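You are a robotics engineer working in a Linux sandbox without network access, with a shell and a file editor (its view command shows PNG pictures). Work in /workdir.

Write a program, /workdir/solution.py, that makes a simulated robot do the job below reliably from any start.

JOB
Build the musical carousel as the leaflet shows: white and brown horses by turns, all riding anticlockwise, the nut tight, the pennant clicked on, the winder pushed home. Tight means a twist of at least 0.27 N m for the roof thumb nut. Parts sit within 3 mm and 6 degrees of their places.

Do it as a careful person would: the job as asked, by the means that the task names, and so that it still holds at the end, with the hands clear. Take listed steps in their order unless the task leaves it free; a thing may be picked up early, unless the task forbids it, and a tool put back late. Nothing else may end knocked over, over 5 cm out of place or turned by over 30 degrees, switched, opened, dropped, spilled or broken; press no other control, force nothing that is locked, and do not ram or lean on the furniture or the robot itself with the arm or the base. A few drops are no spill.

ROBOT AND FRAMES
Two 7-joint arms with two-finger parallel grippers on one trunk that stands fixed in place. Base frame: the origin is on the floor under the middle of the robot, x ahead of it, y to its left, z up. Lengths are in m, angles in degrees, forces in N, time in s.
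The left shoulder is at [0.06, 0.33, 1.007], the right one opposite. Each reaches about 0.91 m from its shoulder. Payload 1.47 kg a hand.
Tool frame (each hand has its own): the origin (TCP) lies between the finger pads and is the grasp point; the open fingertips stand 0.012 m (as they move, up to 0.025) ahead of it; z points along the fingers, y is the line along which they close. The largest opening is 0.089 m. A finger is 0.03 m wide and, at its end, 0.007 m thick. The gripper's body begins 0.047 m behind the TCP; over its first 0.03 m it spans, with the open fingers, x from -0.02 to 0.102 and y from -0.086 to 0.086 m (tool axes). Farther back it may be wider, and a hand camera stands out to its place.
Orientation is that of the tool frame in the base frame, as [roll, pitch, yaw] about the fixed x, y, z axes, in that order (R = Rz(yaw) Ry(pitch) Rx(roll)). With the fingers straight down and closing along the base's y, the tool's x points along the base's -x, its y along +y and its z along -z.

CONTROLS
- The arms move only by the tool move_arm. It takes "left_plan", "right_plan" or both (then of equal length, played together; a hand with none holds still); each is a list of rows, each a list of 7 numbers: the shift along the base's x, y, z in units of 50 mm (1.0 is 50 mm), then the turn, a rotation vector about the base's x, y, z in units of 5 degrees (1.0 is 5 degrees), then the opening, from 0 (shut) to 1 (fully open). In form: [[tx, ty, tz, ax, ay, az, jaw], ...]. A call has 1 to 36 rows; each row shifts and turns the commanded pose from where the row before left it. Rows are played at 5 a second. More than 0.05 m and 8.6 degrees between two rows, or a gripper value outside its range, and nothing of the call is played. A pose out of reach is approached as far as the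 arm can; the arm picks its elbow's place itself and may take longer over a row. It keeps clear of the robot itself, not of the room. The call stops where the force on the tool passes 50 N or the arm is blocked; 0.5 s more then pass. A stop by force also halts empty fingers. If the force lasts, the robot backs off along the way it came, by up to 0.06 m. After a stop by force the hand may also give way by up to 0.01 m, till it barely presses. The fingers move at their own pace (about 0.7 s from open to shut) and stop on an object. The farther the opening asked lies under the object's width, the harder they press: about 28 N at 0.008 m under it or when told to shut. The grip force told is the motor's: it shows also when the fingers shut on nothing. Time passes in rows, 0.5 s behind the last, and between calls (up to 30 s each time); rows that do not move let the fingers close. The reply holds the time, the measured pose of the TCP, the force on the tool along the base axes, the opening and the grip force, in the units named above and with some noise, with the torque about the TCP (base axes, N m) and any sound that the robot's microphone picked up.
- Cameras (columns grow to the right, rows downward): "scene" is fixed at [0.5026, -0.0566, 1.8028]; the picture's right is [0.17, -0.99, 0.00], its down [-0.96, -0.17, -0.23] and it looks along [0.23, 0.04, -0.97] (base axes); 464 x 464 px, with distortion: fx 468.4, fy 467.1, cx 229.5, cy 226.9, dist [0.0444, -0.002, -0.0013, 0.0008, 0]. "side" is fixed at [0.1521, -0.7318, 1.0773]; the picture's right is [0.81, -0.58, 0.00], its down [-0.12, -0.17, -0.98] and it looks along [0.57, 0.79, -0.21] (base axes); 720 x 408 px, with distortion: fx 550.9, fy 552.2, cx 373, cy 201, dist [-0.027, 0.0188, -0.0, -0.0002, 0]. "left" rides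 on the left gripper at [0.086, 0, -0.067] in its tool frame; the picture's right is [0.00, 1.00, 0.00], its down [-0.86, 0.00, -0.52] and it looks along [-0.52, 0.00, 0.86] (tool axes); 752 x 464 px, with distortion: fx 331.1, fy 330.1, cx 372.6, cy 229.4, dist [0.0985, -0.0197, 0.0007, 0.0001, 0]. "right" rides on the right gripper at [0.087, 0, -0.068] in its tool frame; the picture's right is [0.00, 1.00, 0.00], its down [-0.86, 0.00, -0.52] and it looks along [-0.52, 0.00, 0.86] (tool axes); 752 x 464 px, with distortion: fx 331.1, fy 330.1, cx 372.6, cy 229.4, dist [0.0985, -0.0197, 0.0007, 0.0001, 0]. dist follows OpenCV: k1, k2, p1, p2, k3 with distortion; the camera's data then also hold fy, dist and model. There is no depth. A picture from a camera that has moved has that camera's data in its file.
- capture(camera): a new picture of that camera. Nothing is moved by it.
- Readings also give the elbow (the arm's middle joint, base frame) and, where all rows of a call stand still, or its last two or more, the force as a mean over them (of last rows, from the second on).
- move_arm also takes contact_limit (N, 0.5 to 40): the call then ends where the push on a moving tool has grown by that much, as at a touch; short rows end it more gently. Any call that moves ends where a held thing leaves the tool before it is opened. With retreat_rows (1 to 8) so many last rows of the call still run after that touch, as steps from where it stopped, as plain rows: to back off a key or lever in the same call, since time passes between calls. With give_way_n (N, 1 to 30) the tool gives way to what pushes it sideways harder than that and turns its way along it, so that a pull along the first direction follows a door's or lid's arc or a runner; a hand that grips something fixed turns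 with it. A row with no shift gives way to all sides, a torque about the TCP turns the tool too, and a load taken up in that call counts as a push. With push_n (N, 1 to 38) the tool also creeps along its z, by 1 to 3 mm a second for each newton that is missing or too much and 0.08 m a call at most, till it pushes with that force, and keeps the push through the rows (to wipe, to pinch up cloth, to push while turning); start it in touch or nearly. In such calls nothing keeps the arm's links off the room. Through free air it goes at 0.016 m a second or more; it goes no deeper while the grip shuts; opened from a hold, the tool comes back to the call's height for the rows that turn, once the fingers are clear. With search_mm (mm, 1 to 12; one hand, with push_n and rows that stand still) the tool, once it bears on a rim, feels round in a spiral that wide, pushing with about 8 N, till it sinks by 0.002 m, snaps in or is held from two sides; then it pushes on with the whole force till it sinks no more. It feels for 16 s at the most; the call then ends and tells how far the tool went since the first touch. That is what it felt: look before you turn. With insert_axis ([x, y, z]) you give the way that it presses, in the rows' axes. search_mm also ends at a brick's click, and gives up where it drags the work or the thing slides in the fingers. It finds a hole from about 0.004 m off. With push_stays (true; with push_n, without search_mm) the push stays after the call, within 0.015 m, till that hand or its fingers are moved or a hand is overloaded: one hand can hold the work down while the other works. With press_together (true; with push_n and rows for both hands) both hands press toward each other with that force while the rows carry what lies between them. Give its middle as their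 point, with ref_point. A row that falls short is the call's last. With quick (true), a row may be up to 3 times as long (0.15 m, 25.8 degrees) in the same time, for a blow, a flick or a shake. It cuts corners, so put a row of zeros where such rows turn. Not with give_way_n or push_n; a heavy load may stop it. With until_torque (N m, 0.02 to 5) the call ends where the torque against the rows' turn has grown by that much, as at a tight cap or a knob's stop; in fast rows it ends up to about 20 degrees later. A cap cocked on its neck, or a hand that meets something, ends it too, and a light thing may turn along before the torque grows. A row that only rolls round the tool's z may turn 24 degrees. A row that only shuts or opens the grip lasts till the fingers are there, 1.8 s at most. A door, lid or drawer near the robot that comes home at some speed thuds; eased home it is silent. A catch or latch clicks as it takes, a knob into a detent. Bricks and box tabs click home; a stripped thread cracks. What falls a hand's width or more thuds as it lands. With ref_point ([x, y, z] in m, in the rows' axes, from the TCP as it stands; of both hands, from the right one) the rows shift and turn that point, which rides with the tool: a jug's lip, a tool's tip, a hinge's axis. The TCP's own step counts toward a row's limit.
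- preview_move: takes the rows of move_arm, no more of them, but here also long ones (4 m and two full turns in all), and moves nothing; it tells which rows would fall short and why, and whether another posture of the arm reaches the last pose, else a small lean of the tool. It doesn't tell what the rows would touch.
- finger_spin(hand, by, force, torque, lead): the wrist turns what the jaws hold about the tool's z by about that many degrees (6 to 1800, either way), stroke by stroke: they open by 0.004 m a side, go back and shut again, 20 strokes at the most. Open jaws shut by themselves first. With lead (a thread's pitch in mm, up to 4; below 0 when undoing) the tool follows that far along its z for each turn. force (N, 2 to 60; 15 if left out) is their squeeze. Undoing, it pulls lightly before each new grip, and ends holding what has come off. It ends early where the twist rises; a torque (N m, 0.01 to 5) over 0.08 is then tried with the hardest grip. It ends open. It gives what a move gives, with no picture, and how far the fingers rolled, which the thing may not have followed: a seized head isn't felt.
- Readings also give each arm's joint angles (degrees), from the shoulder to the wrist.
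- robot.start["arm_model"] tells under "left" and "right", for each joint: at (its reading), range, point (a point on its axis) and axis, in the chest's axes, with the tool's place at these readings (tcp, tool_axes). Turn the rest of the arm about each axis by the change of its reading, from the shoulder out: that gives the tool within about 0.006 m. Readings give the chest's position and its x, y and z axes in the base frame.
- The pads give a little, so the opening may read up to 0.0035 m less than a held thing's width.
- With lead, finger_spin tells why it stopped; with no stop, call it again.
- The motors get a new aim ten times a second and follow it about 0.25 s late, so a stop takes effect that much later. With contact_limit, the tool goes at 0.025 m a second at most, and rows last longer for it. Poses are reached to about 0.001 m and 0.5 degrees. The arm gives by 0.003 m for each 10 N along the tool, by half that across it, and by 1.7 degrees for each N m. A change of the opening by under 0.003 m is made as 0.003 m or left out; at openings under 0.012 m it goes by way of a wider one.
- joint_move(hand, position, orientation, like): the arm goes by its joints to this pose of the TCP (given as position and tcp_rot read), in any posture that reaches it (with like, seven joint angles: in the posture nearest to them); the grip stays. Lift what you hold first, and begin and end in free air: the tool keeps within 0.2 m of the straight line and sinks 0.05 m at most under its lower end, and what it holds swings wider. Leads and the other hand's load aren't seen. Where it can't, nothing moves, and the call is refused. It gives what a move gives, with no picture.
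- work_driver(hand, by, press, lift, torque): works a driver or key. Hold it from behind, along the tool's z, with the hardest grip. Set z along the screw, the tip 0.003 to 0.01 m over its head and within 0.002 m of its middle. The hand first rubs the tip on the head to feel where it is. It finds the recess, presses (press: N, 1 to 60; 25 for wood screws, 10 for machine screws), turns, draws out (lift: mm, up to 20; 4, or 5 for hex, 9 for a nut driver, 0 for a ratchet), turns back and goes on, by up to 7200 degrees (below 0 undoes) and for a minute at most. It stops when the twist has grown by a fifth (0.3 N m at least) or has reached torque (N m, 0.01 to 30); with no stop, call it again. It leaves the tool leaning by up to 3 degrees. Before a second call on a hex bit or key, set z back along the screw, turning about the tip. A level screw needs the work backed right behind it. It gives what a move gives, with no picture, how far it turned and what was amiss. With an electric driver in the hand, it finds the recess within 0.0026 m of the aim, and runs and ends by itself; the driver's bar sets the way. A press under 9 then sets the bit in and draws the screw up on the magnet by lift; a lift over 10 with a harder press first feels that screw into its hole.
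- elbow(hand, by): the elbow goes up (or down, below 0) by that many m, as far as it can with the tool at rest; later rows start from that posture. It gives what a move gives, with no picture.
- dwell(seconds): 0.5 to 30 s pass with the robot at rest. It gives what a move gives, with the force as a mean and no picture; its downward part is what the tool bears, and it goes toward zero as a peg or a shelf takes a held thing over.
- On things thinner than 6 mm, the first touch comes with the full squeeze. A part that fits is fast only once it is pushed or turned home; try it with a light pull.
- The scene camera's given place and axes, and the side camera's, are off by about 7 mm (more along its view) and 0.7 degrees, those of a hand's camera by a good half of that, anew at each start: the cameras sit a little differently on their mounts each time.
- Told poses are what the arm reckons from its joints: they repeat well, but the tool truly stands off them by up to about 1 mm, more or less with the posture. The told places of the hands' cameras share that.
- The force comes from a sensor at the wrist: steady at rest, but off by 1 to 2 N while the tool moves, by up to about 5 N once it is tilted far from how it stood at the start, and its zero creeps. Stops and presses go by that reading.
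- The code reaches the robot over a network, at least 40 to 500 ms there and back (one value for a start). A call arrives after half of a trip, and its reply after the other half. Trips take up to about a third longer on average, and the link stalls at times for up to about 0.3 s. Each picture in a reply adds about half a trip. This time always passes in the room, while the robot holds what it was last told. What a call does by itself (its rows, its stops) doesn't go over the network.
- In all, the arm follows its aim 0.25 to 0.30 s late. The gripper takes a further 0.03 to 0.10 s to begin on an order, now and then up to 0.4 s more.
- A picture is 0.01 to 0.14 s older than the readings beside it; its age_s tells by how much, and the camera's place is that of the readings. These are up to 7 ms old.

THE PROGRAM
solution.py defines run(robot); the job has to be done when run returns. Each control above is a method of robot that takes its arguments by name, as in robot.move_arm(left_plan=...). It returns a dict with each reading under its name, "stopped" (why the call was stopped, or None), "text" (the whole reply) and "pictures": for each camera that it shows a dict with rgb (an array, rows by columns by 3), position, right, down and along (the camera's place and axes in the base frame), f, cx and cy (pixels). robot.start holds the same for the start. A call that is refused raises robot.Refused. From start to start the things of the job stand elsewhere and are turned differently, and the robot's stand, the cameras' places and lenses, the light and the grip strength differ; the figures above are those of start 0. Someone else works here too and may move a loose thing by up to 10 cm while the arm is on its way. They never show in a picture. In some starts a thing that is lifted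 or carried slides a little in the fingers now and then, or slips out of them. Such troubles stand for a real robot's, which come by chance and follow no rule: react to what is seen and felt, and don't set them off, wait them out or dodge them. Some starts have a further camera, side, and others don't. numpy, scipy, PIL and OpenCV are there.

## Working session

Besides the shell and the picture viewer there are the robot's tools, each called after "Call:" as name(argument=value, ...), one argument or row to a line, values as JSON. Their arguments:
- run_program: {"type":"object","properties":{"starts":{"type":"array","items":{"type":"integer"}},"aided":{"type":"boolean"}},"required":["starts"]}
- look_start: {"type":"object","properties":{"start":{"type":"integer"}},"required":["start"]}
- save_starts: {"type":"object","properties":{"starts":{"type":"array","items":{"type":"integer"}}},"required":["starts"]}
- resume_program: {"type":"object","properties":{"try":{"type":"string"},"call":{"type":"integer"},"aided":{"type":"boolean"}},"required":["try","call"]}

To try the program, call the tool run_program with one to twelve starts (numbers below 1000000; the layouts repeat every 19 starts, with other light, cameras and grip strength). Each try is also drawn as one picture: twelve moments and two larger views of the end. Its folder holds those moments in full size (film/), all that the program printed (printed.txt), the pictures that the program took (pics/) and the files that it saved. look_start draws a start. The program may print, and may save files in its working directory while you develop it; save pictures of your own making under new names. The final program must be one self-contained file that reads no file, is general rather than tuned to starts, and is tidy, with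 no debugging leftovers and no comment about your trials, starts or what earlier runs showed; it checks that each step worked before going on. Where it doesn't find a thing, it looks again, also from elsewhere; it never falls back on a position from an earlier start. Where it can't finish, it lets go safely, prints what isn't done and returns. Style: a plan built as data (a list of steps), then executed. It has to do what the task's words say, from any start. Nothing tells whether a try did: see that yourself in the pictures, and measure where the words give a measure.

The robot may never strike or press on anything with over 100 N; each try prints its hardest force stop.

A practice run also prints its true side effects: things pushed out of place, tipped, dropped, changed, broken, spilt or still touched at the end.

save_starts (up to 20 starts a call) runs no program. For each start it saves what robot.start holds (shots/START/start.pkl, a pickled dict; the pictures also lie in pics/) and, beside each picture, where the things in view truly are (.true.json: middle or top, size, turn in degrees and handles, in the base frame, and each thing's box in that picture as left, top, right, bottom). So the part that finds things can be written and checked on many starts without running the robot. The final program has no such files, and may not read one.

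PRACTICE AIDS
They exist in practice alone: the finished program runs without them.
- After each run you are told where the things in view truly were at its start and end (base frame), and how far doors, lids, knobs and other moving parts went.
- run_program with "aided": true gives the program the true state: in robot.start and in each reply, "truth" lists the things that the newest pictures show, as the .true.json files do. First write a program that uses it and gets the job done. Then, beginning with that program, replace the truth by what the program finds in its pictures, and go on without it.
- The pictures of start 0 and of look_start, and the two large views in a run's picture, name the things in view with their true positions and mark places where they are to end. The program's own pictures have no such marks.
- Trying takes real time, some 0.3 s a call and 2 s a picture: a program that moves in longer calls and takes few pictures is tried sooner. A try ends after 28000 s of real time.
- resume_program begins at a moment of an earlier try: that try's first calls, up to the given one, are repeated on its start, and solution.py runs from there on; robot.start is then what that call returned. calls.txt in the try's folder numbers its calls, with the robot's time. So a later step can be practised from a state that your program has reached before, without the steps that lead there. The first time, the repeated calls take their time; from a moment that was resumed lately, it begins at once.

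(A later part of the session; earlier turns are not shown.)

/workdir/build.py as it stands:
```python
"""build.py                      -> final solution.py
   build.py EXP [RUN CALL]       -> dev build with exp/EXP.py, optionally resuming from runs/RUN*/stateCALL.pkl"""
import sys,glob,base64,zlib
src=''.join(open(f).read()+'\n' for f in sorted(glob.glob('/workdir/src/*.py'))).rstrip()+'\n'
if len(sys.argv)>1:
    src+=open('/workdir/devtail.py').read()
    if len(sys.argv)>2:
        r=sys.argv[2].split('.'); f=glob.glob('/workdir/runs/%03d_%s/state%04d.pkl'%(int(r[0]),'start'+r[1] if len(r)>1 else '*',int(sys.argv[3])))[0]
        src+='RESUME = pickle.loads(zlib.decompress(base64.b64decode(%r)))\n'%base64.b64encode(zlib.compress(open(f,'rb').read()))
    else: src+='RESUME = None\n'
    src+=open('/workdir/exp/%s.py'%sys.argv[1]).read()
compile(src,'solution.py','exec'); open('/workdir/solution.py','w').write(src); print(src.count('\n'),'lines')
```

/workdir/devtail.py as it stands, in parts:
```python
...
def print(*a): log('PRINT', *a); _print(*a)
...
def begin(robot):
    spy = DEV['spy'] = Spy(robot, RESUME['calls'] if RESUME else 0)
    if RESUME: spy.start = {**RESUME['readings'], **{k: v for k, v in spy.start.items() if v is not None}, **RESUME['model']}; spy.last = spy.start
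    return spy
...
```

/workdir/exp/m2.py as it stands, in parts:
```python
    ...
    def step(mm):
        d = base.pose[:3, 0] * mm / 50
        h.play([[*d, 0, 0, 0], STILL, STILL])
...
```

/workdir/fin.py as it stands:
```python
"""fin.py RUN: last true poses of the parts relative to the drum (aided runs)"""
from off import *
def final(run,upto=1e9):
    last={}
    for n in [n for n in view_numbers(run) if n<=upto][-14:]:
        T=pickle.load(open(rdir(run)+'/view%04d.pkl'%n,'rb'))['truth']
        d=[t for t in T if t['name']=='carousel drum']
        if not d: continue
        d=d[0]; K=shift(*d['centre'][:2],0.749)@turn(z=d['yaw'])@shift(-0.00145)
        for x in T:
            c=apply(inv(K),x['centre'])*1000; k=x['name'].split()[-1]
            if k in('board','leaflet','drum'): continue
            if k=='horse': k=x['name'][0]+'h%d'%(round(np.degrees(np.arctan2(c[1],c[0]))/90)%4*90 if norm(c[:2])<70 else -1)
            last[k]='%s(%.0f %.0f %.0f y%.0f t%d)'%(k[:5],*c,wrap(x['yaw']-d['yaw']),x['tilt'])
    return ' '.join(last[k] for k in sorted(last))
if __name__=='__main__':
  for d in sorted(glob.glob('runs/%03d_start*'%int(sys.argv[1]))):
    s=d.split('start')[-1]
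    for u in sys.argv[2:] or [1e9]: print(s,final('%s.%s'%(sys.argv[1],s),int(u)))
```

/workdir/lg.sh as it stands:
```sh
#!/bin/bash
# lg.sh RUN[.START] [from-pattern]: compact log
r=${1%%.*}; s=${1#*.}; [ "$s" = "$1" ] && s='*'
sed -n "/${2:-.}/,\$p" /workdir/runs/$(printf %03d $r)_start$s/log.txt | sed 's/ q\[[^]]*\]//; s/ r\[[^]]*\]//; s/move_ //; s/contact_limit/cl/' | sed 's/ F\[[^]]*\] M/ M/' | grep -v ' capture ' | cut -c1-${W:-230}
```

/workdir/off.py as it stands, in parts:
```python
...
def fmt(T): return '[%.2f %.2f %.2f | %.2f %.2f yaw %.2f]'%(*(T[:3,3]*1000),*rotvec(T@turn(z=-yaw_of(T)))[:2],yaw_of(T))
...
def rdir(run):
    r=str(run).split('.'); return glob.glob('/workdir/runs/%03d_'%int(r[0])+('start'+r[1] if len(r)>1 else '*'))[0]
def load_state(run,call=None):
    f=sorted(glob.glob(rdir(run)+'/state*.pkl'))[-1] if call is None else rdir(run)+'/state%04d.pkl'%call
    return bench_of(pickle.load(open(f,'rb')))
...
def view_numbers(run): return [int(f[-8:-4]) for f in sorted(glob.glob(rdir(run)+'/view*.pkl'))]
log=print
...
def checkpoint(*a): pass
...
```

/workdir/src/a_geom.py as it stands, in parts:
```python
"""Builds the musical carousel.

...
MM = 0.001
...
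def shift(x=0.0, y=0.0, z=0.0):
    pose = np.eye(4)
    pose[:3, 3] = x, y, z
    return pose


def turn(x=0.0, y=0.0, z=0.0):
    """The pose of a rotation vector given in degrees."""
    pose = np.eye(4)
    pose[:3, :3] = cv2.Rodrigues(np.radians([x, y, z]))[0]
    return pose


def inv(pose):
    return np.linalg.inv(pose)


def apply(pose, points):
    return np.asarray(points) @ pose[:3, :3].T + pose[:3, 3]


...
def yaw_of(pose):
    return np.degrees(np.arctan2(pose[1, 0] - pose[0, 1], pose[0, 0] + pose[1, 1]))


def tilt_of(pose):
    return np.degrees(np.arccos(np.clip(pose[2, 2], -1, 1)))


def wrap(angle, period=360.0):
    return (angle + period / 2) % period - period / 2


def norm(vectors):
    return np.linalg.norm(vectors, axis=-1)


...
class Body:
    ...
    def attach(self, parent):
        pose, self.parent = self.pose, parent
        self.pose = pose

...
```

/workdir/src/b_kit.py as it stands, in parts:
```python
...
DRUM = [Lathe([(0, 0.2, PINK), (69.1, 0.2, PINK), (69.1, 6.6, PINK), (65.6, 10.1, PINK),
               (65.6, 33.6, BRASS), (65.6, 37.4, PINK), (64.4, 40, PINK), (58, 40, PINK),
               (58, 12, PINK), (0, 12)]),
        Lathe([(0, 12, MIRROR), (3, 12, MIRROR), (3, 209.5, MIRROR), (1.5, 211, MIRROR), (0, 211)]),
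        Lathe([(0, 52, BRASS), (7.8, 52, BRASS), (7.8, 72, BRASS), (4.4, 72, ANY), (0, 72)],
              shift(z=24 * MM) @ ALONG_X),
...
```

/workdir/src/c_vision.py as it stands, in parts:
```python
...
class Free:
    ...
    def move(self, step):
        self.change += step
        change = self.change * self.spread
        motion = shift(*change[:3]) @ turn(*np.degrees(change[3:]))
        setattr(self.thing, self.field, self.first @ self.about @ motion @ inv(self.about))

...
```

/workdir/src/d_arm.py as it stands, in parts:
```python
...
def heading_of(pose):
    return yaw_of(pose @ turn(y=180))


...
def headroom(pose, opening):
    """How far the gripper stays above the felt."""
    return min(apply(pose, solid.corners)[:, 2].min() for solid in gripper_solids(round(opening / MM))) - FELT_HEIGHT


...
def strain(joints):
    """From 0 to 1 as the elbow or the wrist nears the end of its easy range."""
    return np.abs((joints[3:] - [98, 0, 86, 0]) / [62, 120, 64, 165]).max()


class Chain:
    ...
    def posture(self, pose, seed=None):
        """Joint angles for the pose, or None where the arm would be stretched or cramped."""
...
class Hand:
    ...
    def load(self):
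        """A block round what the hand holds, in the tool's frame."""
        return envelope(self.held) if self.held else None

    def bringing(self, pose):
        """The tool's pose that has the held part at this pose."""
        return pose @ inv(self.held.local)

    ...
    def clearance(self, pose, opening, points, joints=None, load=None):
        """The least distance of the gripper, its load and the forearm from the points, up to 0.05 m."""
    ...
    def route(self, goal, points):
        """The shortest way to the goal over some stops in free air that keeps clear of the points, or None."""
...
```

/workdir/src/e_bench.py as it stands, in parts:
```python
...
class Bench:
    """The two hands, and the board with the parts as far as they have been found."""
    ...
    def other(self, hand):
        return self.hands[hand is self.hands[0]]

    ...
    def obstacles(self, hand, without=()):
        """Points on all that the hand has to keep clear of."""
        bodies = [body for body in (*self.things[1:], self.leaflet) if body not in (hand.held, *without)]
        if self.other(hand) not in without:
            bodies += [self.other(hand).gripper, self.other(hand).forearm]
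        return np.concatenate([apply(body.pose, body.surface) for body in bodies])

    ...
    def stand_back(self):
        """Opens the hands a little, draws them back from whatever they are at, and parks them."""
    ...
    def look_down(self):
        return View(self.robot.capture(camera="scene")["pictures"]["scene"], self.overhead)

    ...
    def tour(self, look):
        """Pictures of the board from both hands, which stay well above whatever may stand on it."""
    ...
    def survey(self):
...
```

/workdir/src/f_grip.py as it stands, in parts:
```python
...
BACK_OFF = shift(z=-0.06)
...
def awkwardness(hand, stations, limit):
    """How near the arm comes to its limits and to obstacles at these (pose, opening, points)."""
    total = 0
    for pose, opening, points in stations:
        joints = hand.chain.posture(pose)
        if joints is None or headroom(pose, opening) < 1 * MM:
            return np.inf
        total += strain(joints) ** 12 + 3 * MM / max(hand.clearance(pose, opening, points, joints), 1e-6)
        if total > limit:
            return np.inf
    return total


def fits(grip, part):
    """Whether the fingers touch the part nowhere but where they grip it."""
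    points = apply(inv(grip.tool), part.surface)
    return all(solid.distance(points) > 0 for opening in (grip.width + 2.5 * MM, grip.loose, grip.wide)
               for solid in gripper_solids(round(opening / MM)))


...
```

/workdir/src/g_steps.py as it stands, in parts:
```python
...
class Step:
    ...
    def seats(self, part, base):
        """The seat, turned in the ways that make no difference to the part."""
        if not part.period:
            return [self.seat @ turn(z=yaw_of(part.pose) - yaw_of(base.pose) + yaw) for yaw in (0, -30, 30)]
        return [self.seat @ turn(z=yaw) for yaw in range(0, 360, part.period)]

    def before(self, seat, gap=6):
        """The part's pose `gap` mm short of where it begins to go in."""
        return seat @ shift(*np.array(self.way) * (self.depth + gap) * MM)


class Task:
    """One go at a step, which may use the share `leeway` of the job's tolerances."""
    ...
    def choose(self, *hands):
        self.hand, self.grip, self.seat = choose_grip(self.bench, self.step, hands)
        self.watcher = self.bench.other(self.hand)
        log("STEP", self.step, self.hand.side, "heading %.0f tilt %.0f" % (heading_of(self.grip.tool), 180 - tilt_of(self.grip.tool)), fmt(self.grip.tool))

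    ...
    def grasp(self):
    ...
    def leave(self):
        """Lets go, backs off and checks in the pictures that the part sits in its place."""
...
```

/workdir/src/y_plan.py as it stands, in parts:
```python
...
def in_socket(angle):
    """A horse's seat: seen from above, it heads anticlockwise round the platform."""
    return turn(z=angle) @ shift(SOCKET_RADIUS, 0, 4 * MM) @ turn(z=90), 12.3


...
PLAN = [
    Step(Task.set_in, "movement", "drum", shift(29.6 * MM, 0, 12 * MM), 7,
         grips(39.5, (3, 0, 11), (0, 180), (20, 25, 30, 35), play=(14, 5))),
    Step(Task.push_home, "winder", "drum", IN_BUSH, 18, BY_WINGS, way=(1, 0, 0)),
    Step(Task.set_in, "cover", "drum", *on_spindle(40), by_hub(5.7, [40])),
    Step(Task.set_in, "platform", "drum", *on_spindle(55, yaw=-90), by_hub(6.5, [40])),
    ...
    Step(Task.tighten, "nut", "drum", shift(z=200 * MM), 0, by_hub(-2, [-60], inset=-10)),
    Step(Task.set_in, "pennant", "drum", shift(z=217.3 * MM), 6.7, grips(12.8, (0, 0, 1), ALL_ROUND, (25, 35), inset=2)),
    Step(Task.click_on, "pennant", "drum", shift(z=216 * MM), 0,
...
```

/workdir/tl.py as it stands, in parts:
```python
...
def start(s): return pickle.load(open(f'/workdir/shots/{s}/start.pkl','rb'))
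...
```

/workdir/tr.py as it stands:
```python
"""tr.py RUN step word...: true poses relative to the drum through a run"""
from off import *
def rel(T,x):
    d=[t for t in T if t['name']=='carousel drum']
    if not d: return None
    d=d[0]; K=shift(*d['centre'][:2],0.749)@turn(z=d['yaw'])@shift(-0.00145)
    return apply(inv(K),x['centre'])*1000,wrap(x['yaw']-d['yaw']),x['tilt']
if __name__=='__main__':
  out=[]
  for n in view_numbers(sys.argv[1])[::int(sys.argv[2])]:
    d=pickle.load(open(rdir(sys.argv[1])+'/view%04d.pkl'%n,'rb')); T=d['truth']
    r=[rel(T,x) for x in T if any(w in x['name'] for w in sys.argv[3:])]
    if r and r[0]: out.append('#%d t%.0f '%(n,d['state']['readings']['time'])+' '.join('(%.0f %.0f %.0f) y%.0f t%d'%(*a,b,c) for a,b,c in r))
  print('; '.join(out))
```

```bash
cd /workdir && python fin.py 33; for s in 12 16; do W=170 ./lg.sh 33.$s 'STEP grasp' | grep -v "n2 t" | head -14; done; grep -A12 "STEP grasp" runs/033_start16/log.txt | grep " l n" | head -2 | cut -c1-250
```

```text
1 bh270(3 -45 107 y0 t3) bh90(-3 46 107 y177 t3) colum(0 0 116 y0 t0) cover(0 0 47 y0 t0) movem(30 1 25 y0 t0) nut(0 0 212 y10 t0) penna(6 0 236 y0 t0) platf(0 0 64 y92 t0) roof(0 0 179 y-39 t0) wh0(45 4 107 y89 t3) wh180(-46 -3 107 y-85 t3) winde(78 1 23 y0 t3)
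10 bh270(1 -45 107 y-4 t3) bh90(-0 45 107 y174 t3) colum(0 -0 116 y-8 t0) cover(0 -0 47 y2 t0) movem(30 1 25 y0 t0) nut(0 -0 212 y9 t0) penna(7 0 236 y-1 t0) platf(0 -0 64 y88 t0) roof(0 -0 179 y-17 t0) wh0(47 1 107 y85 t3) wh180(-43 0 107 y-87 t3) winde(74 -0 24 y0 t2)
12 bh270(-1 -44 107 y0 t0) bh90(-1 45 107 y177 t3) colum(-1 0 116 y0 t0) cover(-0 1 47 y-1 t0) movem(30 1 25 y0 t0) nut(-1 0 212 y20 t0) penna(40 -132 19 y-4 t0) platf(-0 1 64 y89 t0) roof(-1 0 179 y0 t0) wh0(45 2 107 y88 t3) wh180(-46 1 107 y-89 t0) winde(74 1 23 y0 t12)
13 bh-1(186 -64 48 y0 t6) bh90(1 47 106 y-180 t6) colum(287 -66 43 y0 t0) cover(-1 0 47 y0 t0) movem(30 0 25 y1 t0) nut(-88 -131 12 y0 t0) penna(49 -131 19 y0 t0) platf(0 0 65 y92 t3) roof(277 59 20 y0 t0) wh-1(141 -129 48 y0 t6) wh0(46 5 106 y92 t5) winde(73 0 24 y0 t3)
14 bh270(1 -43 107 y-1 t3) bh90(-1 44 107 y-180 t0) colum(0 -1 116 y1 t0) cover(0 -1 47 y0 t0) movem(30 -0 25 y0 t0) nut(0 -1 218 y-21 t0) penna(84 -49 19 y-6 t0) platf(0 -1 64 y91 t0) roof(0 -1 179 y1 t0) wh0(45 1 107 y89 t2) wh180(-45 -3 107 y-88 t3) winde(74 -0 23 y0 t11)
16 bh270(0 -46 107 y-2 t3) bh90(-0 47 107 y177 t3) colum(0 -0 116 y0 t0) cover(0 1 47 y0 t0) movem(30 1 25 y-1 t0) nut(0 -0 212 y20 t0) penna(51 -131 19 y1 t0) platf(0 1 64 y89 t0) roof(0 -0 179 y-1 t0) wh0(45 2 107 y92 t3) wh180(-45 1 107 y-89 t0) winde(73 0 24 y1 t12)
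17 bh-1(232 -126 48 y0 t6) bh90(2 48 106 y-179 t6) colum(289 -63 43 y0 t0) cover(0 -0 47 y0 t0) movem(30 0 25 y0 t0) nut(-86 -131 12 y0 t0) penna(51 -129 19 y0 t0) platf(0 -0 65 y92 t3) roof(277 62 20 y0 t0) wh-1(143 -127 48 y0 t6) wh0(46 5 106 y95 t5) winde(74 -0 24 y0 t4)
21 bh-1(182 -63 48 y0 t3) colum(285 -64 43 y0 t0) cover(-281 68 7 y0 t0) movem(-165 -126 13 y0 t0) nut(-90 -130 12 y0 t0) penna(47 -130 19 y0 t0) platf(-283 -92 9 y0 t0) roof(274 62 20 y0 t0) wh-1(317 -127 48 y0 t3) winde(-165 -51 15 y0 t0)
23 bh270(-1 -44 107 y-2 t3) bh90(-0 43 107 y177 t3) colum(0 0 116 y0 t0) cover(-1 1 47 y-4 t0) movem(30 -0 25 y-1 t0) nut(-1 0 212 y2 t0) penna(48 -134 19 y-3 t0) platf(-1 0 64 y87 t0) roof(-1 0 179 y-42 t0) wh0(45 -1 107 y84 t3) wh180(-48 1 107 y-88 t3) winde(76 0 23 y1 t7)
3 bh-1(229 -128 48 y0 t6) bh90(1 48 106 y-179 t6) colum(285 -65 43 y0 t0) cover(0 0 47 y1 t0) movem(29 0 25 y-1 t0) nut(-90 -130 12 y0 t0) penna(47 -130 19 y0 t0) platf(-1 0 65 y91 t3) roof(275 60 20 y0 t0) wh-1(139 -128 48 y0 t6) wh0(46 5 106 y102 t6) winde(73 0 24 y0 t2)
5 bh-1(181 -64 48 y0 t3) colum(284 -65 43 y0 t0) cover(-281 70 7 y0 t0) movem(-134 -113 13 y176 t112) nut(-90 -130 12 y0 t0) penna(46 -130 19 y0 t0) platf(-284 -90 9 y0 t0) roof(274 60 20 y0 t0) wh-1(316 -129 48 y0 t3) winde(-165 -50 15 y0 t0)
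7 bh270(2 -43 107 y-1 t3) bh90(-2 45 107 y175 t3) colum(-1 0 116 y-1 t0) cover(0 1 47 y0 t0) movem(29 1 25 y0 t0) nut(0 0 212 y8 t0) penna(6 -0 236 y1 t0) platf(0 0 64 y90 t0) roof(0 0 179 y-42 t0) wh0(45 2 107 y91 t3) wh180(-45 -1 107 y-87 t3) winde(73 1 24 y0 t2)
STEP grasp the winder right heading 180 tilt 35 [23.42 -0.00 17.90 | -0.00 -145.00 yaw 180.00]
STEP tighten the nut left heading 180 tilt 60 [-4.09 0.00 23.46 | 0.00 120.00 yaw 180.00]
 #441 l n19 t872 p[500.5 479. 1030.9] M[-0.66 -0.24 0.1 ] T[0.07 -0.08 0. ] w32.0 g0
 #442 r n10 t874 p[714.3 -117.7 834.8] M[0.68 0.27 0.67] T[-0.15 0.05 0.03] w49.6 g0
TAKE winder [0.43 2.41 0.14 | 0.35 -0.82 yaw 3.26] err [0.34 0.21 0.61 | -0.12 -0.10 yaw -0.01] dru 79/218 cov 91/30 pla 77/181 roo 58/19 col 85/102 fwhor 66/270 swhor 55
TRUE winder [0.716, -0.053, 0.773] off [2.28 0.17 -0.65] yaw -85.0 believed -85.6 tilt 2 [0.769, 0.777]
 #444 r n3 t876 p[718.9 -99.7 817.1] F[0.7 0.2 0.9] T[-0.12 0.07 0.05] w43.6 g0
 #445 r n7 {'cl': 4} t878 p[715.1 -77.6 791. ] F[0. 0.2 0.6] T[-0.08 0.01 -0.01] w43.6 g0
CHECKPOINT 449 trouble cpu 81
PRINT Once more, since the left hand has no free way.
 #452 r n13 {'cl': 8} t890 p[720.1 -116.9 837.4] F[0.1 0.6 0.3] T[-0.11 0.02 0.01] w36.0 g0
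 #453 r n18 t895 p[500.2 -479.2 1030.9] M[0.01 0.33 -0.45] T[-0.1 0.08 -0.01] w36.0 g0
 #454 l n23 t900 p[668.6 197.2 909. ] M[-0.52 -0.64 -0.03] T[0.08 -0.1 0.02] w40.0 g0
 #456 l n13 t904 p[620.2 193.4 915.8] M[-0.63 -0.41 0.04] T[0.05 -0.1 0.02] w40.0 g0
STEP grasp the winder right heading 180 tilt 35 [23.42 -0.00 17.90 | -0.00 -145.00 yaw 180.00]
STEP tighten the nut left heading 180 tilt 60 [-4.09 0.00 23.46 | 0.00 120.00 yaw 180.00]
 #444 l n19 t987 p[500.6 479.1 1029.8] M[-0.16 0.04 0.25] T[0. 0. -0.02] w31.7 g0
 #445 r n10 t990 p[715.6 -116.3 835.5] M[0.87 0.09 0.02] T[-0.11 0.05 0.05] w49.6 g0
TAKE winder [0.35 -0.75 0.06 | 1.03 -0.58 yaw -0.28] err [0.11 0.36 0.78 | -0.10 -0.04 yaw -0.04] dru 78/203 cov 98/28 pla 66/179 roo 50/22 col 85/102 fwhor 71/260 swhor 
TRUE winder [0.715, -0.055, 0.772] off [1.02 0.14 -0.23] yaw -91.0 believed -89.6 tilt 12 [0.766, 0.779]
 #447 r n3 t992 p[712.8 -102.4 816.4] F[0.3 0.1 0.2] T[-0.06 0.02 0.02] w43.5 g0
 #448 r n8 {'cl': 4} t995 p[714.4 -80. 790. ] F[0.5 0.2 0.1] T[-0.07 0.05 0.05] w43.5 g0
 #454 l n20 t1006 p[669.8 -3.4 999.8] F[0.1 0.3 -0.1] T[-0.04 0.02 -0.04] w50.6 g0
  | left hand out of reach, approached as far as the arm can: row 18 (row 18: the arm would meet the other arm; short by 0.021 m and 2.0 degrees)
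CHECKPOINT 454 trouble cpu 80
PRINT Once more, since the left hand fell short of its aim.
 #456 l n12 {'cl': 8} t1009 p[668.4 -4.6 1001.9] F[0.1 0.3 0. ] T[-0.05 0.03 -0.04] w58.2 g0
  | left hand out of reach, approached as far as the arm can: row 2 (row 2: the arm would meet the other arm; short by 0.005 m and 0.0 degrees)
 #444 move_ l n19 t987 p[500.6 479.1 1029.8] r[179.5 0. 59.9] F[-0.1 -0.1 0.2] M[-0.16 0.04 0.25] T[0. 0. -0.02] w31.7 g0 q[-3 -3 -15 110 0 73 42]
 #490 move_ l n20 t1108 p[667.6 10.5 1000.8] r[-177.9 -57.1 45.9] F[0. 0.2 -0.2] T[-0.04 0.04 -0.03] w49.6 g0 q[50 45 -10 63 -51 80 103]
```

```bash
cd /workdir
for s in 1 7 10 23; do echo "== $s"; sed -n '/STEP tighten/,/LEFT nut/p' runs/033_start$s/log.txt | grep -E "TRUTH" | sed -E 's/\[0\.[0-9]*, [-0-9.]*, [0-9.]*\] //g; s/tilt [0-9]* z\[[^]]*\]//g; s/carousel //g'| tr '\n' ' '; echo; grep -B3 -m1 TWISTS runs/033_start$s/log.txt | head -1 | cut -c1-220;  grep -E "PRESS|LEVEL|LEFT (winder|pennant)" runs/033_start$s/log.txt | cut -c1-75 | head -12| tr '\n' ';'; echo; done
```

```text
== 1
TRUTH drum yaw -87.0 ; roof yaw -86.0 ; roof thumb nut yaw -75.0 ; TRUTH drum yaw -88.0 ; roof yaw -88.0 ; roof thumb nut yaw -79.0 ; TRUTH drum yaw -88.0 ; roof yaw -88.0 ; roof thumb nut yaw -78.0 ; TRUTH drum yaw -89.0 ; roof yaw -128.0 ; roof thumb nut yaw -79.0 ; TRUTH drum yaw -90.0 ; roof yaw -129.0 ; roof thumb nut yaw -80.0 ; 
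 #501 move_ l n1 {'ref_point': [-0.001, -0.005, -0.023]} t1015 p[707.6 13.9 973.2] r[178.5 -60.3 -85.3] F[1.9 -0.4 0.4] T[0.12 -0.17 0.44] w23.1 g28 q[158 -55 -123 78 20 46 -87]
LEFT winder [-0.04 -0.44 -0.41 | 0.15 3.05 yaw 0.60] dru 80/710 cov 87/38 p;LEFT winder [1.24 -0.28 -0.40 | -0.97 1.51 yaw 1.00] dru 77/239 cov 97/47 p;LEFT pennant [-0.67 0.24 0.37 | 0.06 0.56 yaw -1.05] dru 81/76 cov 87/24 pl;PRESS 15 ;PRESS 27 snap;LEFT pennant [-0.59 -0.44 0.22 | -0.64 0.02 yaw -0.00] dru 79/134 cov 79/31;LEVEL [2.16 -0.40 2.77 | 0.00 0.00 yaw 0.00] [-0.7 1.2 0.8];LEFT winder [3.63 -0.23 -1.26 | 0.29 2.12 yaw 0.72] dru 74/384 cov 82/122 p;LEVEL [1.80 -0.20 1.94 | 0.00 -0.00 yaw -0.00] [-0.6 1.2 0.2];LEFT winder [3.82 -0.33 -0.96 | 0.33 2.95 yaw 0.57] dru 78/380 cov 85/120 p;LEVEL [1.37 0.11 2.21 | 0.00 0.00 yaw 0.00] [-0.6 0.8 0.5];LEFT winder [3.95 -0.02 -1.20 | -0.60 2.23 yaw -0.17] dru 76/378 cov 84/121;
== 7
TRUTH drum yaw -88.0 ; roof yaw -88.0 ; roof thumb nut yaw -80.0 ; TRUTH drum yaw -88.0 ; roof yaw -91.0 ; roof thumb nut yaw -80.0 ; TRUTH drum yaw -89.0 ; roof yaw -92.0 ; roof thumb nut yaw -82.0 ; TRUTH drum yaw -89.0 ; roof yaw -132.0 ; roof thumb nut yaw -82.0 ; TRUTH drum yaw -89.0 ; roof yaw -132.0 ; roof thumb nut yaw -81.0 ; 
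 #477 move_ l n1 {'ref_point': [-0.001, -0.004, -0.023]} t956 p[711.4 11.3 971.3] r[-179. -59.9 -94.4] F[2.3 0.3 0.4] T[0.02 -0.04 0.31] w22.6 g28 q[162 -60 -125 67 16 57 -89]
LEFT winder [0.42 -0.38 -0.36 | -1.19 3.12 yaw 1.70] dru 80/713 cov 49/42 p;LEFT winder [-0.14 -0.11 -0.40 | 2.68 2.98 yaw 2.03] dru 68/263 cov 88/43 p;LEFT pennant [-0.36 0.14 0.58 | 0.18 1.20 yaw 0.87] dru 87/67 cov 89/28 pla;PRESS 15 ;PRESS 27 snap;LEFT pennant [-0.47 0.09 0.41 | -0.10 -0.13 yaw -0.00] dru 63/131 cov 79/29;LEVEL [1.82 -0.59 2.40 | -0.00 0.00 yaw -0.00] [-0.1 0.1 0. ];LEFT winder [-0.17 -0.03 -0.48 | 0.01 3.75 yaw 0.77] dru 73/400 cov 84/126 ;
== 10
TRUTH drum yaw -91.0 ; roof yaw -91.0 ; roof thumb nut yaw -81.0 ; TRUTH drum yaw -92.0 ; roof yaw -93.0 ; roof thumb nut yaw -82.0 ; TRUTH drum yaw -92.0 ; roof yaw -93.0 ; roof thumb nut yaw -83.0 ; TRUTH drum yaw -92.0 ; roof yaw -108.0 ; roof thumb nut yaw -82.0 ; TRUTH drum yaw -93.0 ; roof yaw -109.0 ; roof thumb nut yaw -83.0 ; 
 #547 move_ l n1 {'ref_point': [0.001, -0.003, -0.023]} t1175 p[697. 27.9 972.1] r[179.1 -59.9 -66.1] F[2.2 -2. 0.4] T[0.17 0.09 0.28] w23.2 g28 q[-41 75 82 98 -49 23 -30]
LEFT winder [0.29 -0.37 -0.05 | -0.13 3.26 yaw 0.03] dru 88/760 cov 87/31 p;LEFT winder [-0.13 0.00 -0.35 | 1.13 -0.96 yaw 0.27] dru 83/247 cov 97/42 p;LEFT pennant [-0.53 0.22 0.35 | 0.15 0.76 yaw 1.71] dru 79/68 cov 86/24 pla;PRESS 15 snap;LEFT pennant [-0.42 -0.12 0.46 | 0.25 1.11 yaw -0.38] dru 76/108 cov 88/26 ;LEVEL [2.61 -0.35 3.92 | 0.00 0.00 yaw -0.00] [0.5 -0.3 0.4];LEFT winder [-0.13 -0.09 -0.43 | -0.20 3.83 yaw 1.54] dru 75/377 cov 81/122;
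== 23
TRUTH drum yaw -88.0 ; roof yaw -88.0 ; roof thumb nut yaw -84.0 ; TRUTH drum yaw -88.0 ; roof yaw -90.0 ; roof thumb nut yaw -85.0 ; TRUTH drum yaw -88.0 ; roof yaw -90.0 ; roof thumb nut yaw -86.0 ; TRUTH drum yaw -88.0 ; roof yaw -131.0 ; roof thumb nut yaw -86.0 ; TRUTH drum yaw -88.0 ; roof yaw -130.0 ; roof thumb nut yaw -86.0 ; 
 #586 move_ l n1 {'ref_point': [0.002, -0.005, -0.023]} t1399 p[706.2 -5.8 971.7] r[178.1 -61. -63.1] F[-2.4 1. 1.9] T[0.26 -0.28 0.5 ] w23.2 g28 q[146 -68 -105 96 -38 15 -33]
LEFT winder [0.19 -0.06 -0.32 | -0.32 2.46 yaw -0.47] dru 78/744 cov 48/35 ;LEFT winder [0.94 -0.31 -1.39 | 1.57 1.83 yaw 2.59] dru 72/247 cov 90/49 pl;
```

```bash
cd /workdir && python tr.py 33.1 6 winder | cut -c1-1500; python tr.py 33.12 6 winder | cut -c1-700; for s in 1 7 10 12 16 23; do sed -n '/STEP screw/,/STROKE/p' runs/033_start$s/log.txt | grep -E "PECK|COAX|SEARCH" | awk '{printf "%s %s; ", $1, $4}'; echo; done; for s in 1 3 7 10 12 13 14 16 17 23; do awk '/^STEP/{printf "| %s ", substr($4=="the"?$5:$4 $5,1,7)} /^PECK/{printf "P"} /^COAX/{printf "c"} /^SEARCH/{printf "S"}' runs/033_start$s/log.txt | cut -c1-260; echo; done
```

```text
#3 t7 (-165 -50 15) y0 t0; #16 t43 (-165 -50 15) y0 t0; #34 t104 (-165 -50 15) y0 t0; #57 t141 (-165 -50 15) y0 t0; #82 t182 (79 1 24) y0 t1; #96 t213 (74 0 24) y0 t2; #134 t290 (73 0 23) y0 t12; #159 t346 (73 0 23) y0 t12; #192 t412 (73 1 23) y0 t12; #214 t457 (73 1 23) y0 t12; #238 t520 (73 1 23) y0 t12; #273 t587 (73 1 23) y0 t12; #297 t632 (73 1 23) y0 t12; #465 t961 (74 -0 23) y0 t12; #573 t1090 (77 1 24) y2 t10; #612 t1141 (77 0 23) y2 t12; #643 t1208 (77 1 23) y2 t12; #668 t1252 (77 1 23) y0 t3; #697 t1316 (77 1 23) y0 t3; #726 t1381 (78 1 23) y0 t4
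#3 t9 (-165 -50 15) y0 t0; #16 t43 (-165 -50 15) y0 t0; #38 t107 (-165 -50 15) y0 t0; #68 t144 (-165 -50 15) y0 t0; #88 t176 (86 0 24) y0 t1; #101 t190 (73 0 24) y0 t2; #123 t234 (73 0 24) y0 t2; #156 t308 (73 0 24) y0 t2; #185 t364 (73 0 24) y0 t2; #207 t412 (73 0 24) y0 t2; #232 t461 (73 0 24) y0 t2; #261 t519 (73 0 24) y0 t2; #285 t567 (73 0 24) y0 t2; #455 t900 (74 1 23) y0 t12; #468 t934 (74 1 23) y0 t12; #492 t990 (74 1 23) y0 t12; #505 t1028 (74 1 23) y0 t12; #530 t1091 (74 1 23) y0 t12; #543 t1124 (74 1 23) y0 t12; #558 t1162 (74 1 23) y0 t12; #574 t1204 (74 1 23) y0 t12; #587 t1238 (74 1 23) y0 t12
PECK 7.41; COAX 7.51; COAX 7.51; COAX 7.41; PECK 7.10; COAX 7.10; COAX 7.11; COAX 7.11; PECK 6.69; 
PECK 9.54; COAX 8.35; COAX 6.55; 
PECK 7.62; COAX 7.61; COAX 7.62; COAX 7.52; PECK 7.39; COAX 7.40; COAX 7.40; COAX 7.40; PECK 9.67; COAX 8.57; COAX 7.27; COAX 7.27; SEARCH 7.26; PECK 7.33; COAX 7.13; COAX 7.23; COAX 7.03; PECK 6.95; 
PECK 6.66; 
PECK 5.86; 
PECK 6.24; 
| movemen PcccP| winder | cover P| platfor P| firstbr P| firstwh P| secondw P| secondb P| column P| roof P| nut PcccPcccP| winderr | nutleft | pennant P| pennant | winderr | winderr | winderr | winderr | winderr | winderr 

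| movemen | movemen PcccPcccPcccS| winder | cover P| platfor P| firstbr P| firstwh P

| movemen PcccP| winder | cover P| platfor P| firstbr P| firstwh P| secondw P| secondb P| column P| roof P| nut Pcc| winderr | nutleft | pennant Pccc| pennant | winderr 

| movemen PcccPcccPcccSPcccP| winder | cover P| platfor P| firstbr P| firstwh P| secondw P| secondb Pcc| column Pccc| roof P| nut PcccPcccPcccSPcccP| winderr | nutleft | pennant Pccc| pennant | winderr 

| movemen PcccPcccP| winder | cover P| platfor P| firstbr P| firstwh P| secondw P| secondb P| column P| roof P| nut P| winderr | nutleft | winderr | nutleft | winderr | nutleft 

| movemen PcccPcccPcccS| winder | cover P| platfor P| firstbr P| firstwh P

| movemen PcccPcccPcccS| winder | cover P| platfor P| firstbr P| firstwh P| secondw P| secondb P| secondb P| column P| roof P| nut PcccPcccPcccSPcccPcccPcccSPcccPcccPcccS

| movemen P| winder | cover P| platfor P| firstbr P| firstwh Pcc| secondw P| secondb Pc| column P| roof P| nut P| winderr | nutleft | winderr | nutleft | winderr | nutleft | winderr | nutleft | winderr | nutleft | winderr | nutleft 

| movemen PcccPcccP| winder | cover P| platfor P| firstbr P| firstwh Pc

| movemen PcccPcccP| winder | cover | cover P| platfor Pccc| firstbr P| firstwh Pccc| firstwh P| secondw P| secondb P| secondb P| column P| roof P| nut P| winderr | nutleft 
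```

```bash
cd /workdir && cat t12.py t11.py; cat > t14.py <<'E'
from off import *
def why(b,step,gs=None,hands=None):
    part,base=b.parts[step.part],b.parts[step.base]
    for hand in hands or b.hands:
        pts=b.obstacles(hand,without=[part,b.other(hand)]); out=[]
        for g in gs or step.grips:
            if not fits(g,part): continue
            seat=step.seats(part,base)[0]; take,leave=part.pose@g.tool,base.pose@seat@g.tool; s=''
            for pose,op in [(take,g.wide),(take@BACK_OFF,g.wide),(leave,g.loose),(step.before(base.pose@seat)@g.tool,g.width),(leave@BACK_OFF,g.loose)]:
                j=hand.chain.posture(pose); s+=' J' if j is None else ' H' if headroom(pose,op)<MM else ' %d/%d'%(100*strain(j),1000*hand.clearance(pose,op,pts,j))
            if s.count('J')<3: out.append('%.0f,%.0f:%s'%(heading_of(g.tool),180-tilt_of(g.tool),s))
        print(hand.side,'; '.join(out))
if __name__=='__main__':
    b=load_state('33.23'); print(fmt(b.parts['pennant'].pose),fmt(b.parts['drum'].pose)); why(b,PLAN[12])
    b=load_state('33.7',int(sorted(glob.glob(rdir('33.7')+'/state*'))[-5][-8:-4])); print(fmt(b.parts['pennant'].pose)); why(b,PLAN[12])
E
python t14.py
```

```text
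from off import *
def table(name,x,y,yaw,G=None,top=14):
    b=load_state('32.3',25); d=b.parts['drum']; d.pose=shift(x,y,d.pose[2,3])@turn(z=yaw)
    for st in PLAN:
        p=b.parts[st.part]; base=b.parts[st.base]
        if st.part==name: break
        p.parent,p.local=base,st.seat
    R=[]
    for h in b.hands:
        pts=b.obstacles(h,without=[p,b.other(h)])
        for g in G or st.grips:
            if not fits(g,p): continue
            take,leave=p.pose@g.tool,base.pose@st.seat@g.tool; row=[]
            for pose,o in [(leave,g.loose),(take,g.wide),(st.before(base.pose@st.seat)@g.tool,g.width),(leave@BACK_OFF,g.loose),(take@BACK_OFF,g.wide)]:
                j=h.chain.posture(pose); row.append((9 if j is None else strain(j),min(h.clearance(pose,o,pts,j),headroom(pose,o)+.003)/MM))
            row=np.array(row); swing=abs(h.chain.wound(take)-h.chain.wound(leave))
            R.append((row[:,1].min()-20*(row[:,0]>1).sum(),'%s h%.0f t%.0f z%.0f sw%.0f'%(h.side[0],heading_of(g.tool),(180-tilt_of(g.tool))*np.sign(-g.tool[2,0]),apply(g.tool,gripper_solids(round(g.width/MM))[0].corners)[:,2].min()/MM,swing),row[:,0],row[:,1].round()))
    for r in sorted(R,key=lambda r:-r[0])[:top]: print(*r[1:])
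if __name__=='__main__':
    table('first brown horse',0.71,0.015,-90,top=8); print()
    G=[g for z in (72,76,80) for t,i in ((0,0),(10,11),(20,8),(30,4),(40,0),(50,0)) for g in grips(11.8,(0,0,z),ALL_ROUND,{t,-t},i)]
    table('first brown horse',0.71,0.015,-90,G,16); print()
    table('winder',0.70,-0.02,-93,top=4)
"""feasibility of all steps for drum offsets"""
from off import *
import off
def trial(x,y,yaw,steps=None):
    b=load_state('32.3',25); d=b.parts['drum']; d.pose=shift(x,y,d.pose[2,3])@turn(z=yaw); out=[]
    for st in PLAN:
        p=b.parts[st.part]
        if steps is None or any(s in st.part for s in steps):
          t=time.time()
          try:
            h,g,seat=choose_grip(b,st,b.hands); leave=b.parts[st.base].pose@seat@g.tool
            pts=b.obstacles(h,without=[p,b.other(h)])
            out.append('%s %s h%.0f t%.0f z%.0f s%.2f c%.1f (%.0fs)'%(st.part[:9],h.side[0],heading_of(g.tool),(180-tilt_of(g.tool))*np.sign(-g.tool[2,0]),min(apply(g.tool,s.corners)[:,2].min() for s in gripper_solids(round(g.width/MM))[:1])/MM,strain(h.chain.posture(st.before(b.parts[st.base].pose@seat)@g.tool)),h.clearance(leave,g.loose,pts)/MM,time.time()-t))
          except Trouble as e: out.append(st.part+' NONE')
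        p.parent,p.local=b.parts[st.base],st.seat
        if st.wheel: p.parent.local=p.parent.local@turn(z=st.wheel)
    print(x,y,yaw,'; '.join(out))
if __name__=='__main__':
  for x,y,yaw in ((0.71,0,-90),(0.71,0.015,-90),(0.72,0.03,-88),(0.70,-0.02,-93)): trial(x,y,yaw,sys.argv[1:] or None)
[574.95 -53.35 748.74 | 0.00 0.00 yaw -88.98] [706.67 -7.51 748.74 | 0.00 0.00 yaw -88.54]
left 0,25: H 72/3 95/3 J J; 10,25: H 83/4 73/4 77/6 80/50; 20,25: H 93/12 77/3 77/6 77/50; 0,35: H 72/10 69/3 73/6 76/50; 10,35: H 86/14 64/4 65/6 65/50; 20,35: J 99/24 70/3 70/6 70/50
right 160,25: H 88/50 74/3 74/6 74/50; 170,25: H 78/38 72/4 77/6 82/50; 180,25: H 68/27 96/4 J J; 160,35: H 88/50 67/3 68/6 67/50; 170,35: H 75/50 62/4 63/6 62/50; 180,35: H 62/45 72/3 76/6 83/50
[580.14 -39.43 749.23 | 0.00 0.00 yaw -89.17]
left 0,25: 79/3 71/3 97/3 J J; 10,25: 89/6 82/4 74/3 78/6 83/50; 20,25: 99/12 92/12 75/3 76/6 76/50; 0,35: 77/0 70/9 72/3 75/5 80/50; 10,35: 89/7 84/14 63/3 64/6 64/50; 20,35: J 98/24 69/3 69/6 69/50
right 160,25: 96/26 88/50 75/4 76/6 75/50; 170,25: 86/23 78/39 83/3 90/6 96/50; 160,35: 94/30 89/50 68/4 69/6 69/50; 170,35: 82/26 76/50 63/3 64/6 64/50; 180,35: 71/25 63/45 81/3 87/6 94/50
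```

```bash
cd /workdir && cat > hs.py <<'E'
"""hs.py RUN.START: true horse yaws (rel. to drum) and platform yaw whenever they change"""
from off import *
for run in sys.argv[1:]:
    last=None; out=[]; cur={}
    marks={int(l.split()[1]):l.split()[2:-2] for l in open(rdir(run)+'/log.txt') if l.startswith('CHECKPOINT') and 'lined' in l}
    for n in view_numbers(run):
        for m in [m for m in marks if m<n]: out.append('<'+''.join(w[0] for w in marks[m][1:-1])+marks.pop(m)[-1][:3]+'>')
        T=pickle.load(open(rdir(run)+'/view%04d.pkl'%n,'rb'))['truth']
        d=[t for t in T if t['name']=='carousel drum']
        if not d: continue
        d=d[0]; K=shift(*d['centre'][:2],0.749)@turn(z=d['yaw'])@shift(-0.00145)
        for x in T:
            c=apply(inv(K),x['centre'])*1000
            if norm(c[:2])<60 and c[2]<109:
                if 'horse' in x['name']: cur[round(np.degrees(np.arctan2(c[1],c[0]))/90)%4]='%d/%d'%(wrap(x['yaw']-d['yaw'],90),x['tilt'])
                if 'platform' in x['name']: cur[-1]='P%d/%d'%(wrap(x['yaw']-d['yaw'],90),x['tilt'])
        s=' '.join(cur.get(k,'-') for k in range(-1,4))
        if s!=last and len(cur)>1: out.append('#%d %s;'%(n,s))
        last=s
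    print(run,*out[4:])
E
python hs.py 33.7 33.10 33.12 | cut -c1-1500; for s in 7 10 12; do grep -E "LEFT.*horse|ASKEW" runs/033_start$s/log.txt | sed 's/\] .*/]/' | tr '\n' ' '; echo; done
```

```text
33.7 <fbhor> #161 P1/2 0/5 - - -; <fwhor> #185 P-1/3 0/5 -3/6 - -; <swhor> #205 P-1/0 0/3 -3/2 1/3 -; <sbhor> #227 P0/0 0/3 -3/3 2/3 -1/2; <col> #257 P0/0 0/3 -3/3 2/3 -1/3; <roo> <nut> #441 P0/0 1/3 -5/3 3/3 -1/3; #451 P-1/0 0/3 -5/0 2/3 -1/3; #537 P-1/0 0/2 -5/3 2/3 -1/3; #565 P-1/0 0/3 -5/3 2/3 -1/3; #591 P0/0 1/3 -5/3 3/3 -1/3; <pen>
33.10 <fbhor> #187 P0/3 -1/6 - - -; <fwhor> #216 P0/3 -1/5 -1/6 - -; <swhor> #235 P-1/0 -2/3 -2/0 2/3 -; <sbhor> #259 P-2/0 -3/3 -4/3 1/0 -2/3; <col> #290 P-1/0 -3/3 -4/3 2/0 -2/3; <roo> <nut> #334 P-1/0 -3/3 -4/2 2/0 -2/3; #343 P-1/0 -3/3 -4/3 2/0 -2/3; #357 P-1/0 -4/3 -4/3 2/3 -2/3; #366 P-1/0 -4/3 -4/3 2/3 -3/3; #513 P-2/0 -5/3 -6/3 2/3 -4/3; #552 P-1/0 -4/3 -5/0 3/3 -3/3; #578 P-2/0 -5/3 -6/0 3/3 -4/3; #604 P-2/0 -5/3 -6/3 3/3 -4/3; #632 P-1/0 -4/3 -5/3 3/3 -3/3; #662 P-1/0 -4/3 -5/3 4/3 -3/3; <pen> #709 P-2/0 -5/3 -6/3 3/3 -4/3;
33.12 <fbhor> #172 P1/2 1/3 - - -; <fwhor> #195 P2/3 1/5 1/6 - -; <swhor> #213 P1/0 -1/3 0/1 2/3 -; <sbhor> #224 P1/0 -1/3 0/0 2/3 -; #232 P-1/0 -2/3 -2/3 1/3 0/3; <col> <roo> <nut> #439 P-1/0 -3/3 -3/3 0/0 -1/1; #455 P-1/0 -2/3 -3/3 1/0 0/0;
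ASKEW 0.0804248581828233 LEFT first brown horse [-0.09 0.52 0.02 | 2.80 1.88 yaw -1.11] ASKEW 89.31252267219207 LEFT first white horse [-0.07 -0.56 0.04 | -1.10 2.22 yaw 0.22] ASKEW 0.6234379139754651 LEFT second white horse [0.37 -0.94 -0.58 | -3.30 -0.91 yaw 1.59] ASKEW 0.7835072639841485 LEFT second brown horse [0.07 0.36 -0.50 | 0.64 2.08 yaw -0.23] 
ASKEW -0.47778866023202227 LEFT first brown horse [0.39 0.49 -0.04 | 2.77 -1.32 yaw -1.42] ASKEW 89.94217415629646 LEFT first white horse [0.27 1.17 0.44 | 0.79 2.45 yaw -0.53] ASKEW -0.5514310725146458 LEFT second white horse [0.25 -1.00 -0.22 | -3.44 -0.50 yaw 2.65] ASKEW 0.4639102511050055 LEFT second brown horse [-0.12 0.02 -0.40 | 0.86 2.80 yaw -0.42] 
ASKEW 0.35401618452928574 LEFT first brown horse [0.69 -0.33 -0.01 | 0.24 -0.36 yaw -0.96] ASKEW 89.36178000087159 LEFT first white horse [0.92 -0.09 0.41 | -0.82 1.78 yaw -0.66] ASKEW -1.4533523358367404 LEFT second white horse [0.23 -0.79 -0.25 | -2.66 -1.37 yaw 1.22] ASKEW -0.4440666968851872 LEFT second brown horse [0.39 0.58 -0.48 | 0.67 2.83 yaw 1.52] 
```

```bash
cd /workdir
for s in 1 3 7 10 12 13 14 16 17 23; do sed -n '/STEP set in the mov/,/STEP push/p' runs/033_start$s/log.txt | grep -E "PECK|SEARCH|^AT|LEFT" | sed 's/ movement//; s/\] .*//; s/\[//; s/\]//' | awk '{printf "%s %.1f %.1f %.1f y%.1f; ", substr($1,1,1), $2,$3,$4,$9}'; echo; done; python - <<'E'
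from off import *
for run in ('33.10','33.1','33.7','33.23'):
    out=[];last=None
    for f in sorted(glob.glob(rdir(run)+'/state*')):
        st=pickle.load(open(f,'rb'))
        if st['tag'] in('done','surveyed'):
            p=st['parts']['drum']['local']; out.append('%.0f,%.0f,%.0f'%(p[0,3]*1000,p[1,3]*1000,yaw_of(p)))
    print(run,*out)
E
```

```text
P 0.4 0.1 6.9 y-0.2; P 0.1 0.2 -0.3 y0.2; L 0.1 0.2 -0.2 y-0.8; 
P 0.1 -0.2 6.1 y0.2; P 0.5 1.1 7.4 y0.2; P 0.2 0.4 7.2 y0.3; S -0.5 0.2 0.3 y0.3; A -0.5 0.3 0.3 y0.3; L -0.1 0.1 -0.1 y-1.4; 
P 0.3 -0.2 5.5 y0.2; P -0.5 0.2 0.8 y-0.1; A -0.5 0.3 0.7 y-0.2; L 0.1 0.3 0.1 y-0.8; 
P 0.0 -0.2 6.7 y0.1; P -0.1 0.2 6.1 y0.1; P 0.3 0.2 7.7 y-0.4; S -3.2 -6.0 0.9 y-0.5; P -0.1 -0.0 7.5 y0.1; P -0.2 0.0 0.7 y0.1; A -0.2 0.0 0.7 y0.1; L 0.0 0.2 -0.0 y-0.0; 
P -0.0 0.3 7.2 y-0.3; P 0.3 0.7 7.5 y0.2; P -0.7 -0.3 0.7 y-0.3; A -0.7 -0.1 0.5 y-0.2; L -0.2 0.3 0.0 y-0.3; 
P -0.1 0.6 8.3 y-0.1; P 0.2 0.5 7.6 y-0.1; P 0.1 1.3 7.2 y0.3; S -1.0 0.1 0.6 y0.9; A -1.0 0.1 0.6 y0.9; L 0.1 0.1 0.1 y0.5; 
P -0.3 0.7 8.7 y-0.3; P 0.1 0.7 8.2 y0.1; P -0.1 0.6 8.2 y-0.0; S -0.7 -0.9 1.2 y0.2; A -0.7 -0.9 1.2 y0.1; L 0.3 0.1 0.3 y-0.4; 
P -0.3 0.3 0.8 y0.1; A 0.0 0.4 -0.7 y0.1; L 0.0 0.3 -0.2 y-0.6; 
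P -0.5 0.9 7.8 y-0.2; P 0.3 0.5 7.5 y-0.5; P -0.2 0.2 -0.0 y0.1; L -0.6 -0.1 -0.5 y-0.5; 
P -0.5 0.7 6.9 y0.1; P -0.1 0.6 6.9 y-0.2; P -0.1 -0.1 0.4 y-0.3; A -0.1 0.1 -0.0 y-0.2; L 0.2 0.2 0.2 y-1.1; 
33.10 708,18,-89 703,21,-91 703,23,-92 703,23,-92 703,23,-92 703,24,-92 703,23,-92 703,23,-92 703,23,-92 703,24,-92 703,24,-92 699,25,-92 699,27,-92 699,27,-93 699,27,-93 699,27,-92
33.1 707,4,-90 707,5,-89 707,7,-90 707,7,-90 707,7,-90 707,8,-89 707,7,-89 707,7,-89 707,8,-89 707,7,-89 707,8,-89 707,9,-88 710,13,-89 710,13,-89 711,12,-89
33.7 710,0,-90 710,0,-90 710,5,-90 710,5,-90 711,5,-90 710,6,-90 711,5,-90 710,5,-90 710,6,-90 711,5,-90 710,6,-90 712,6,-88 712,8,-89 712,8,-89 712,7,-89 712,8,-89
33.23 706,-16,-91 706,-16,-91 706,-15,-91 706,-15,-91 706,-15,-91 706,-14,-91 706,-14,-91 706,-14,-91 706,-14,-92 706,-15,-91 706,-14,-92 707,-11,-91
```

```bash
cd /workdir && cp -r src old/src_033 && cat ed.py && for s in 1 7 10; do sed -n '/STEP set in the pennant/,/LEFT/p' runs/033_start$s/log.txt | grep -E "PECK|COAX|^AT" | awk '{printf "%s %s; ", $1, $4}'; echo; done; cat > exp/drop.py <<'E'
@guarded
def run(robot):
    spy = begin(robot); bench = Bench(spy); bench.survey(); bench.left = len(PLAN); checkpoint("surveyed")
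    rng = np.random.default_rng(int(robot.start["pictures"]["scene"]["f"] * 1000) + int(1e4 * abs(robot.start["left_position"][0])))
    small = list(rng.permutation(["movement", "winder", "nut", "pennant", "column"])[:4])
    names = small + [rng.choice([n for n in bench.parts if "horse" in n])] + [rng.choice(["cover", "platform", "roof"])] * int(rng.random() < 0.5)
    bench.expect_all_in_place = lambda views: None
    for name in names:
        step = next(s for s in PLAN if s.part == name)
        if "horse" in name: step = replace(step, base="drum", seat=shift(z=0.055) @ in_socket(0)[0], wheel=0)
        task = Task(bench, step)
        try:
            task.choose(*bench.hands); task.grasp(); hand, part = task.hand, task.part
            part.attach(hand); hand.move(shift(z=0.025) @ hand.pose, pace=0.008)
            poses = hand.route(hand.bringing(step.before(task.goal)), bench.obstacles(hand))
            k = int(rng.integers(0, 4)); log("DROP", name, k, len(poses))
            if k: hand.move(*poses[:k])
            hand.held = None; part.parent = None; part.local = None
            hand.opening = task.grip.wide; hand.move(*poses[k:k + 2], pause=2); hand.move(shift(z=0.05) @ hand.pose)
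        except Trouble as t:
            log("SKIP", t); bench.stand_back()
    bench.stand_back(); checkpoint("dropped")
    bench.tour(bench.look); bench.look_down(); checkpoint("toured")
E
sed -i 's/grips(12.8, (0, 0, 1), ALL_ROUND/grips(12.8, (0, 0, 1.5), ALL_ROUND/' src/y_plan.py; sed -i 's/headroom(pose, opening) < 1 \* MM/headroom(pose, opening) < 0.2 * MM/' src/f_grip.py; python build.py drop
```

```text
def sub(f,a,b,n=1):
    f=f if '.' in f else __import__('glob').glob('/workdir/src/%s_*.py'%f)[0]
    s=open(f).read(); assert a in s,(f,a); open(f,'w').write(s.replace(a,b) if n==0 else s.replace(a,b,n))
def cut(f,a,b,new):
    f=f if '.' in f else __import__('glob').glob('/workdir/src/%s_*.py'%f)[0]
    s=open(f).read(); i=s.index(a); j=s.index(b,i) if b else len(s); open(f,'w').write(s[:i]+new+s[j:])
PECK 0.51; AT 0.41; 
PECK 4.53; COAX 4.04; COAX 2.93; COAX 1.74; AT 0.63; 
PECK 4.69; COAX 3.99; COAX 2.89; COAX 1.79; AT 0.59; 
1859 lines
```

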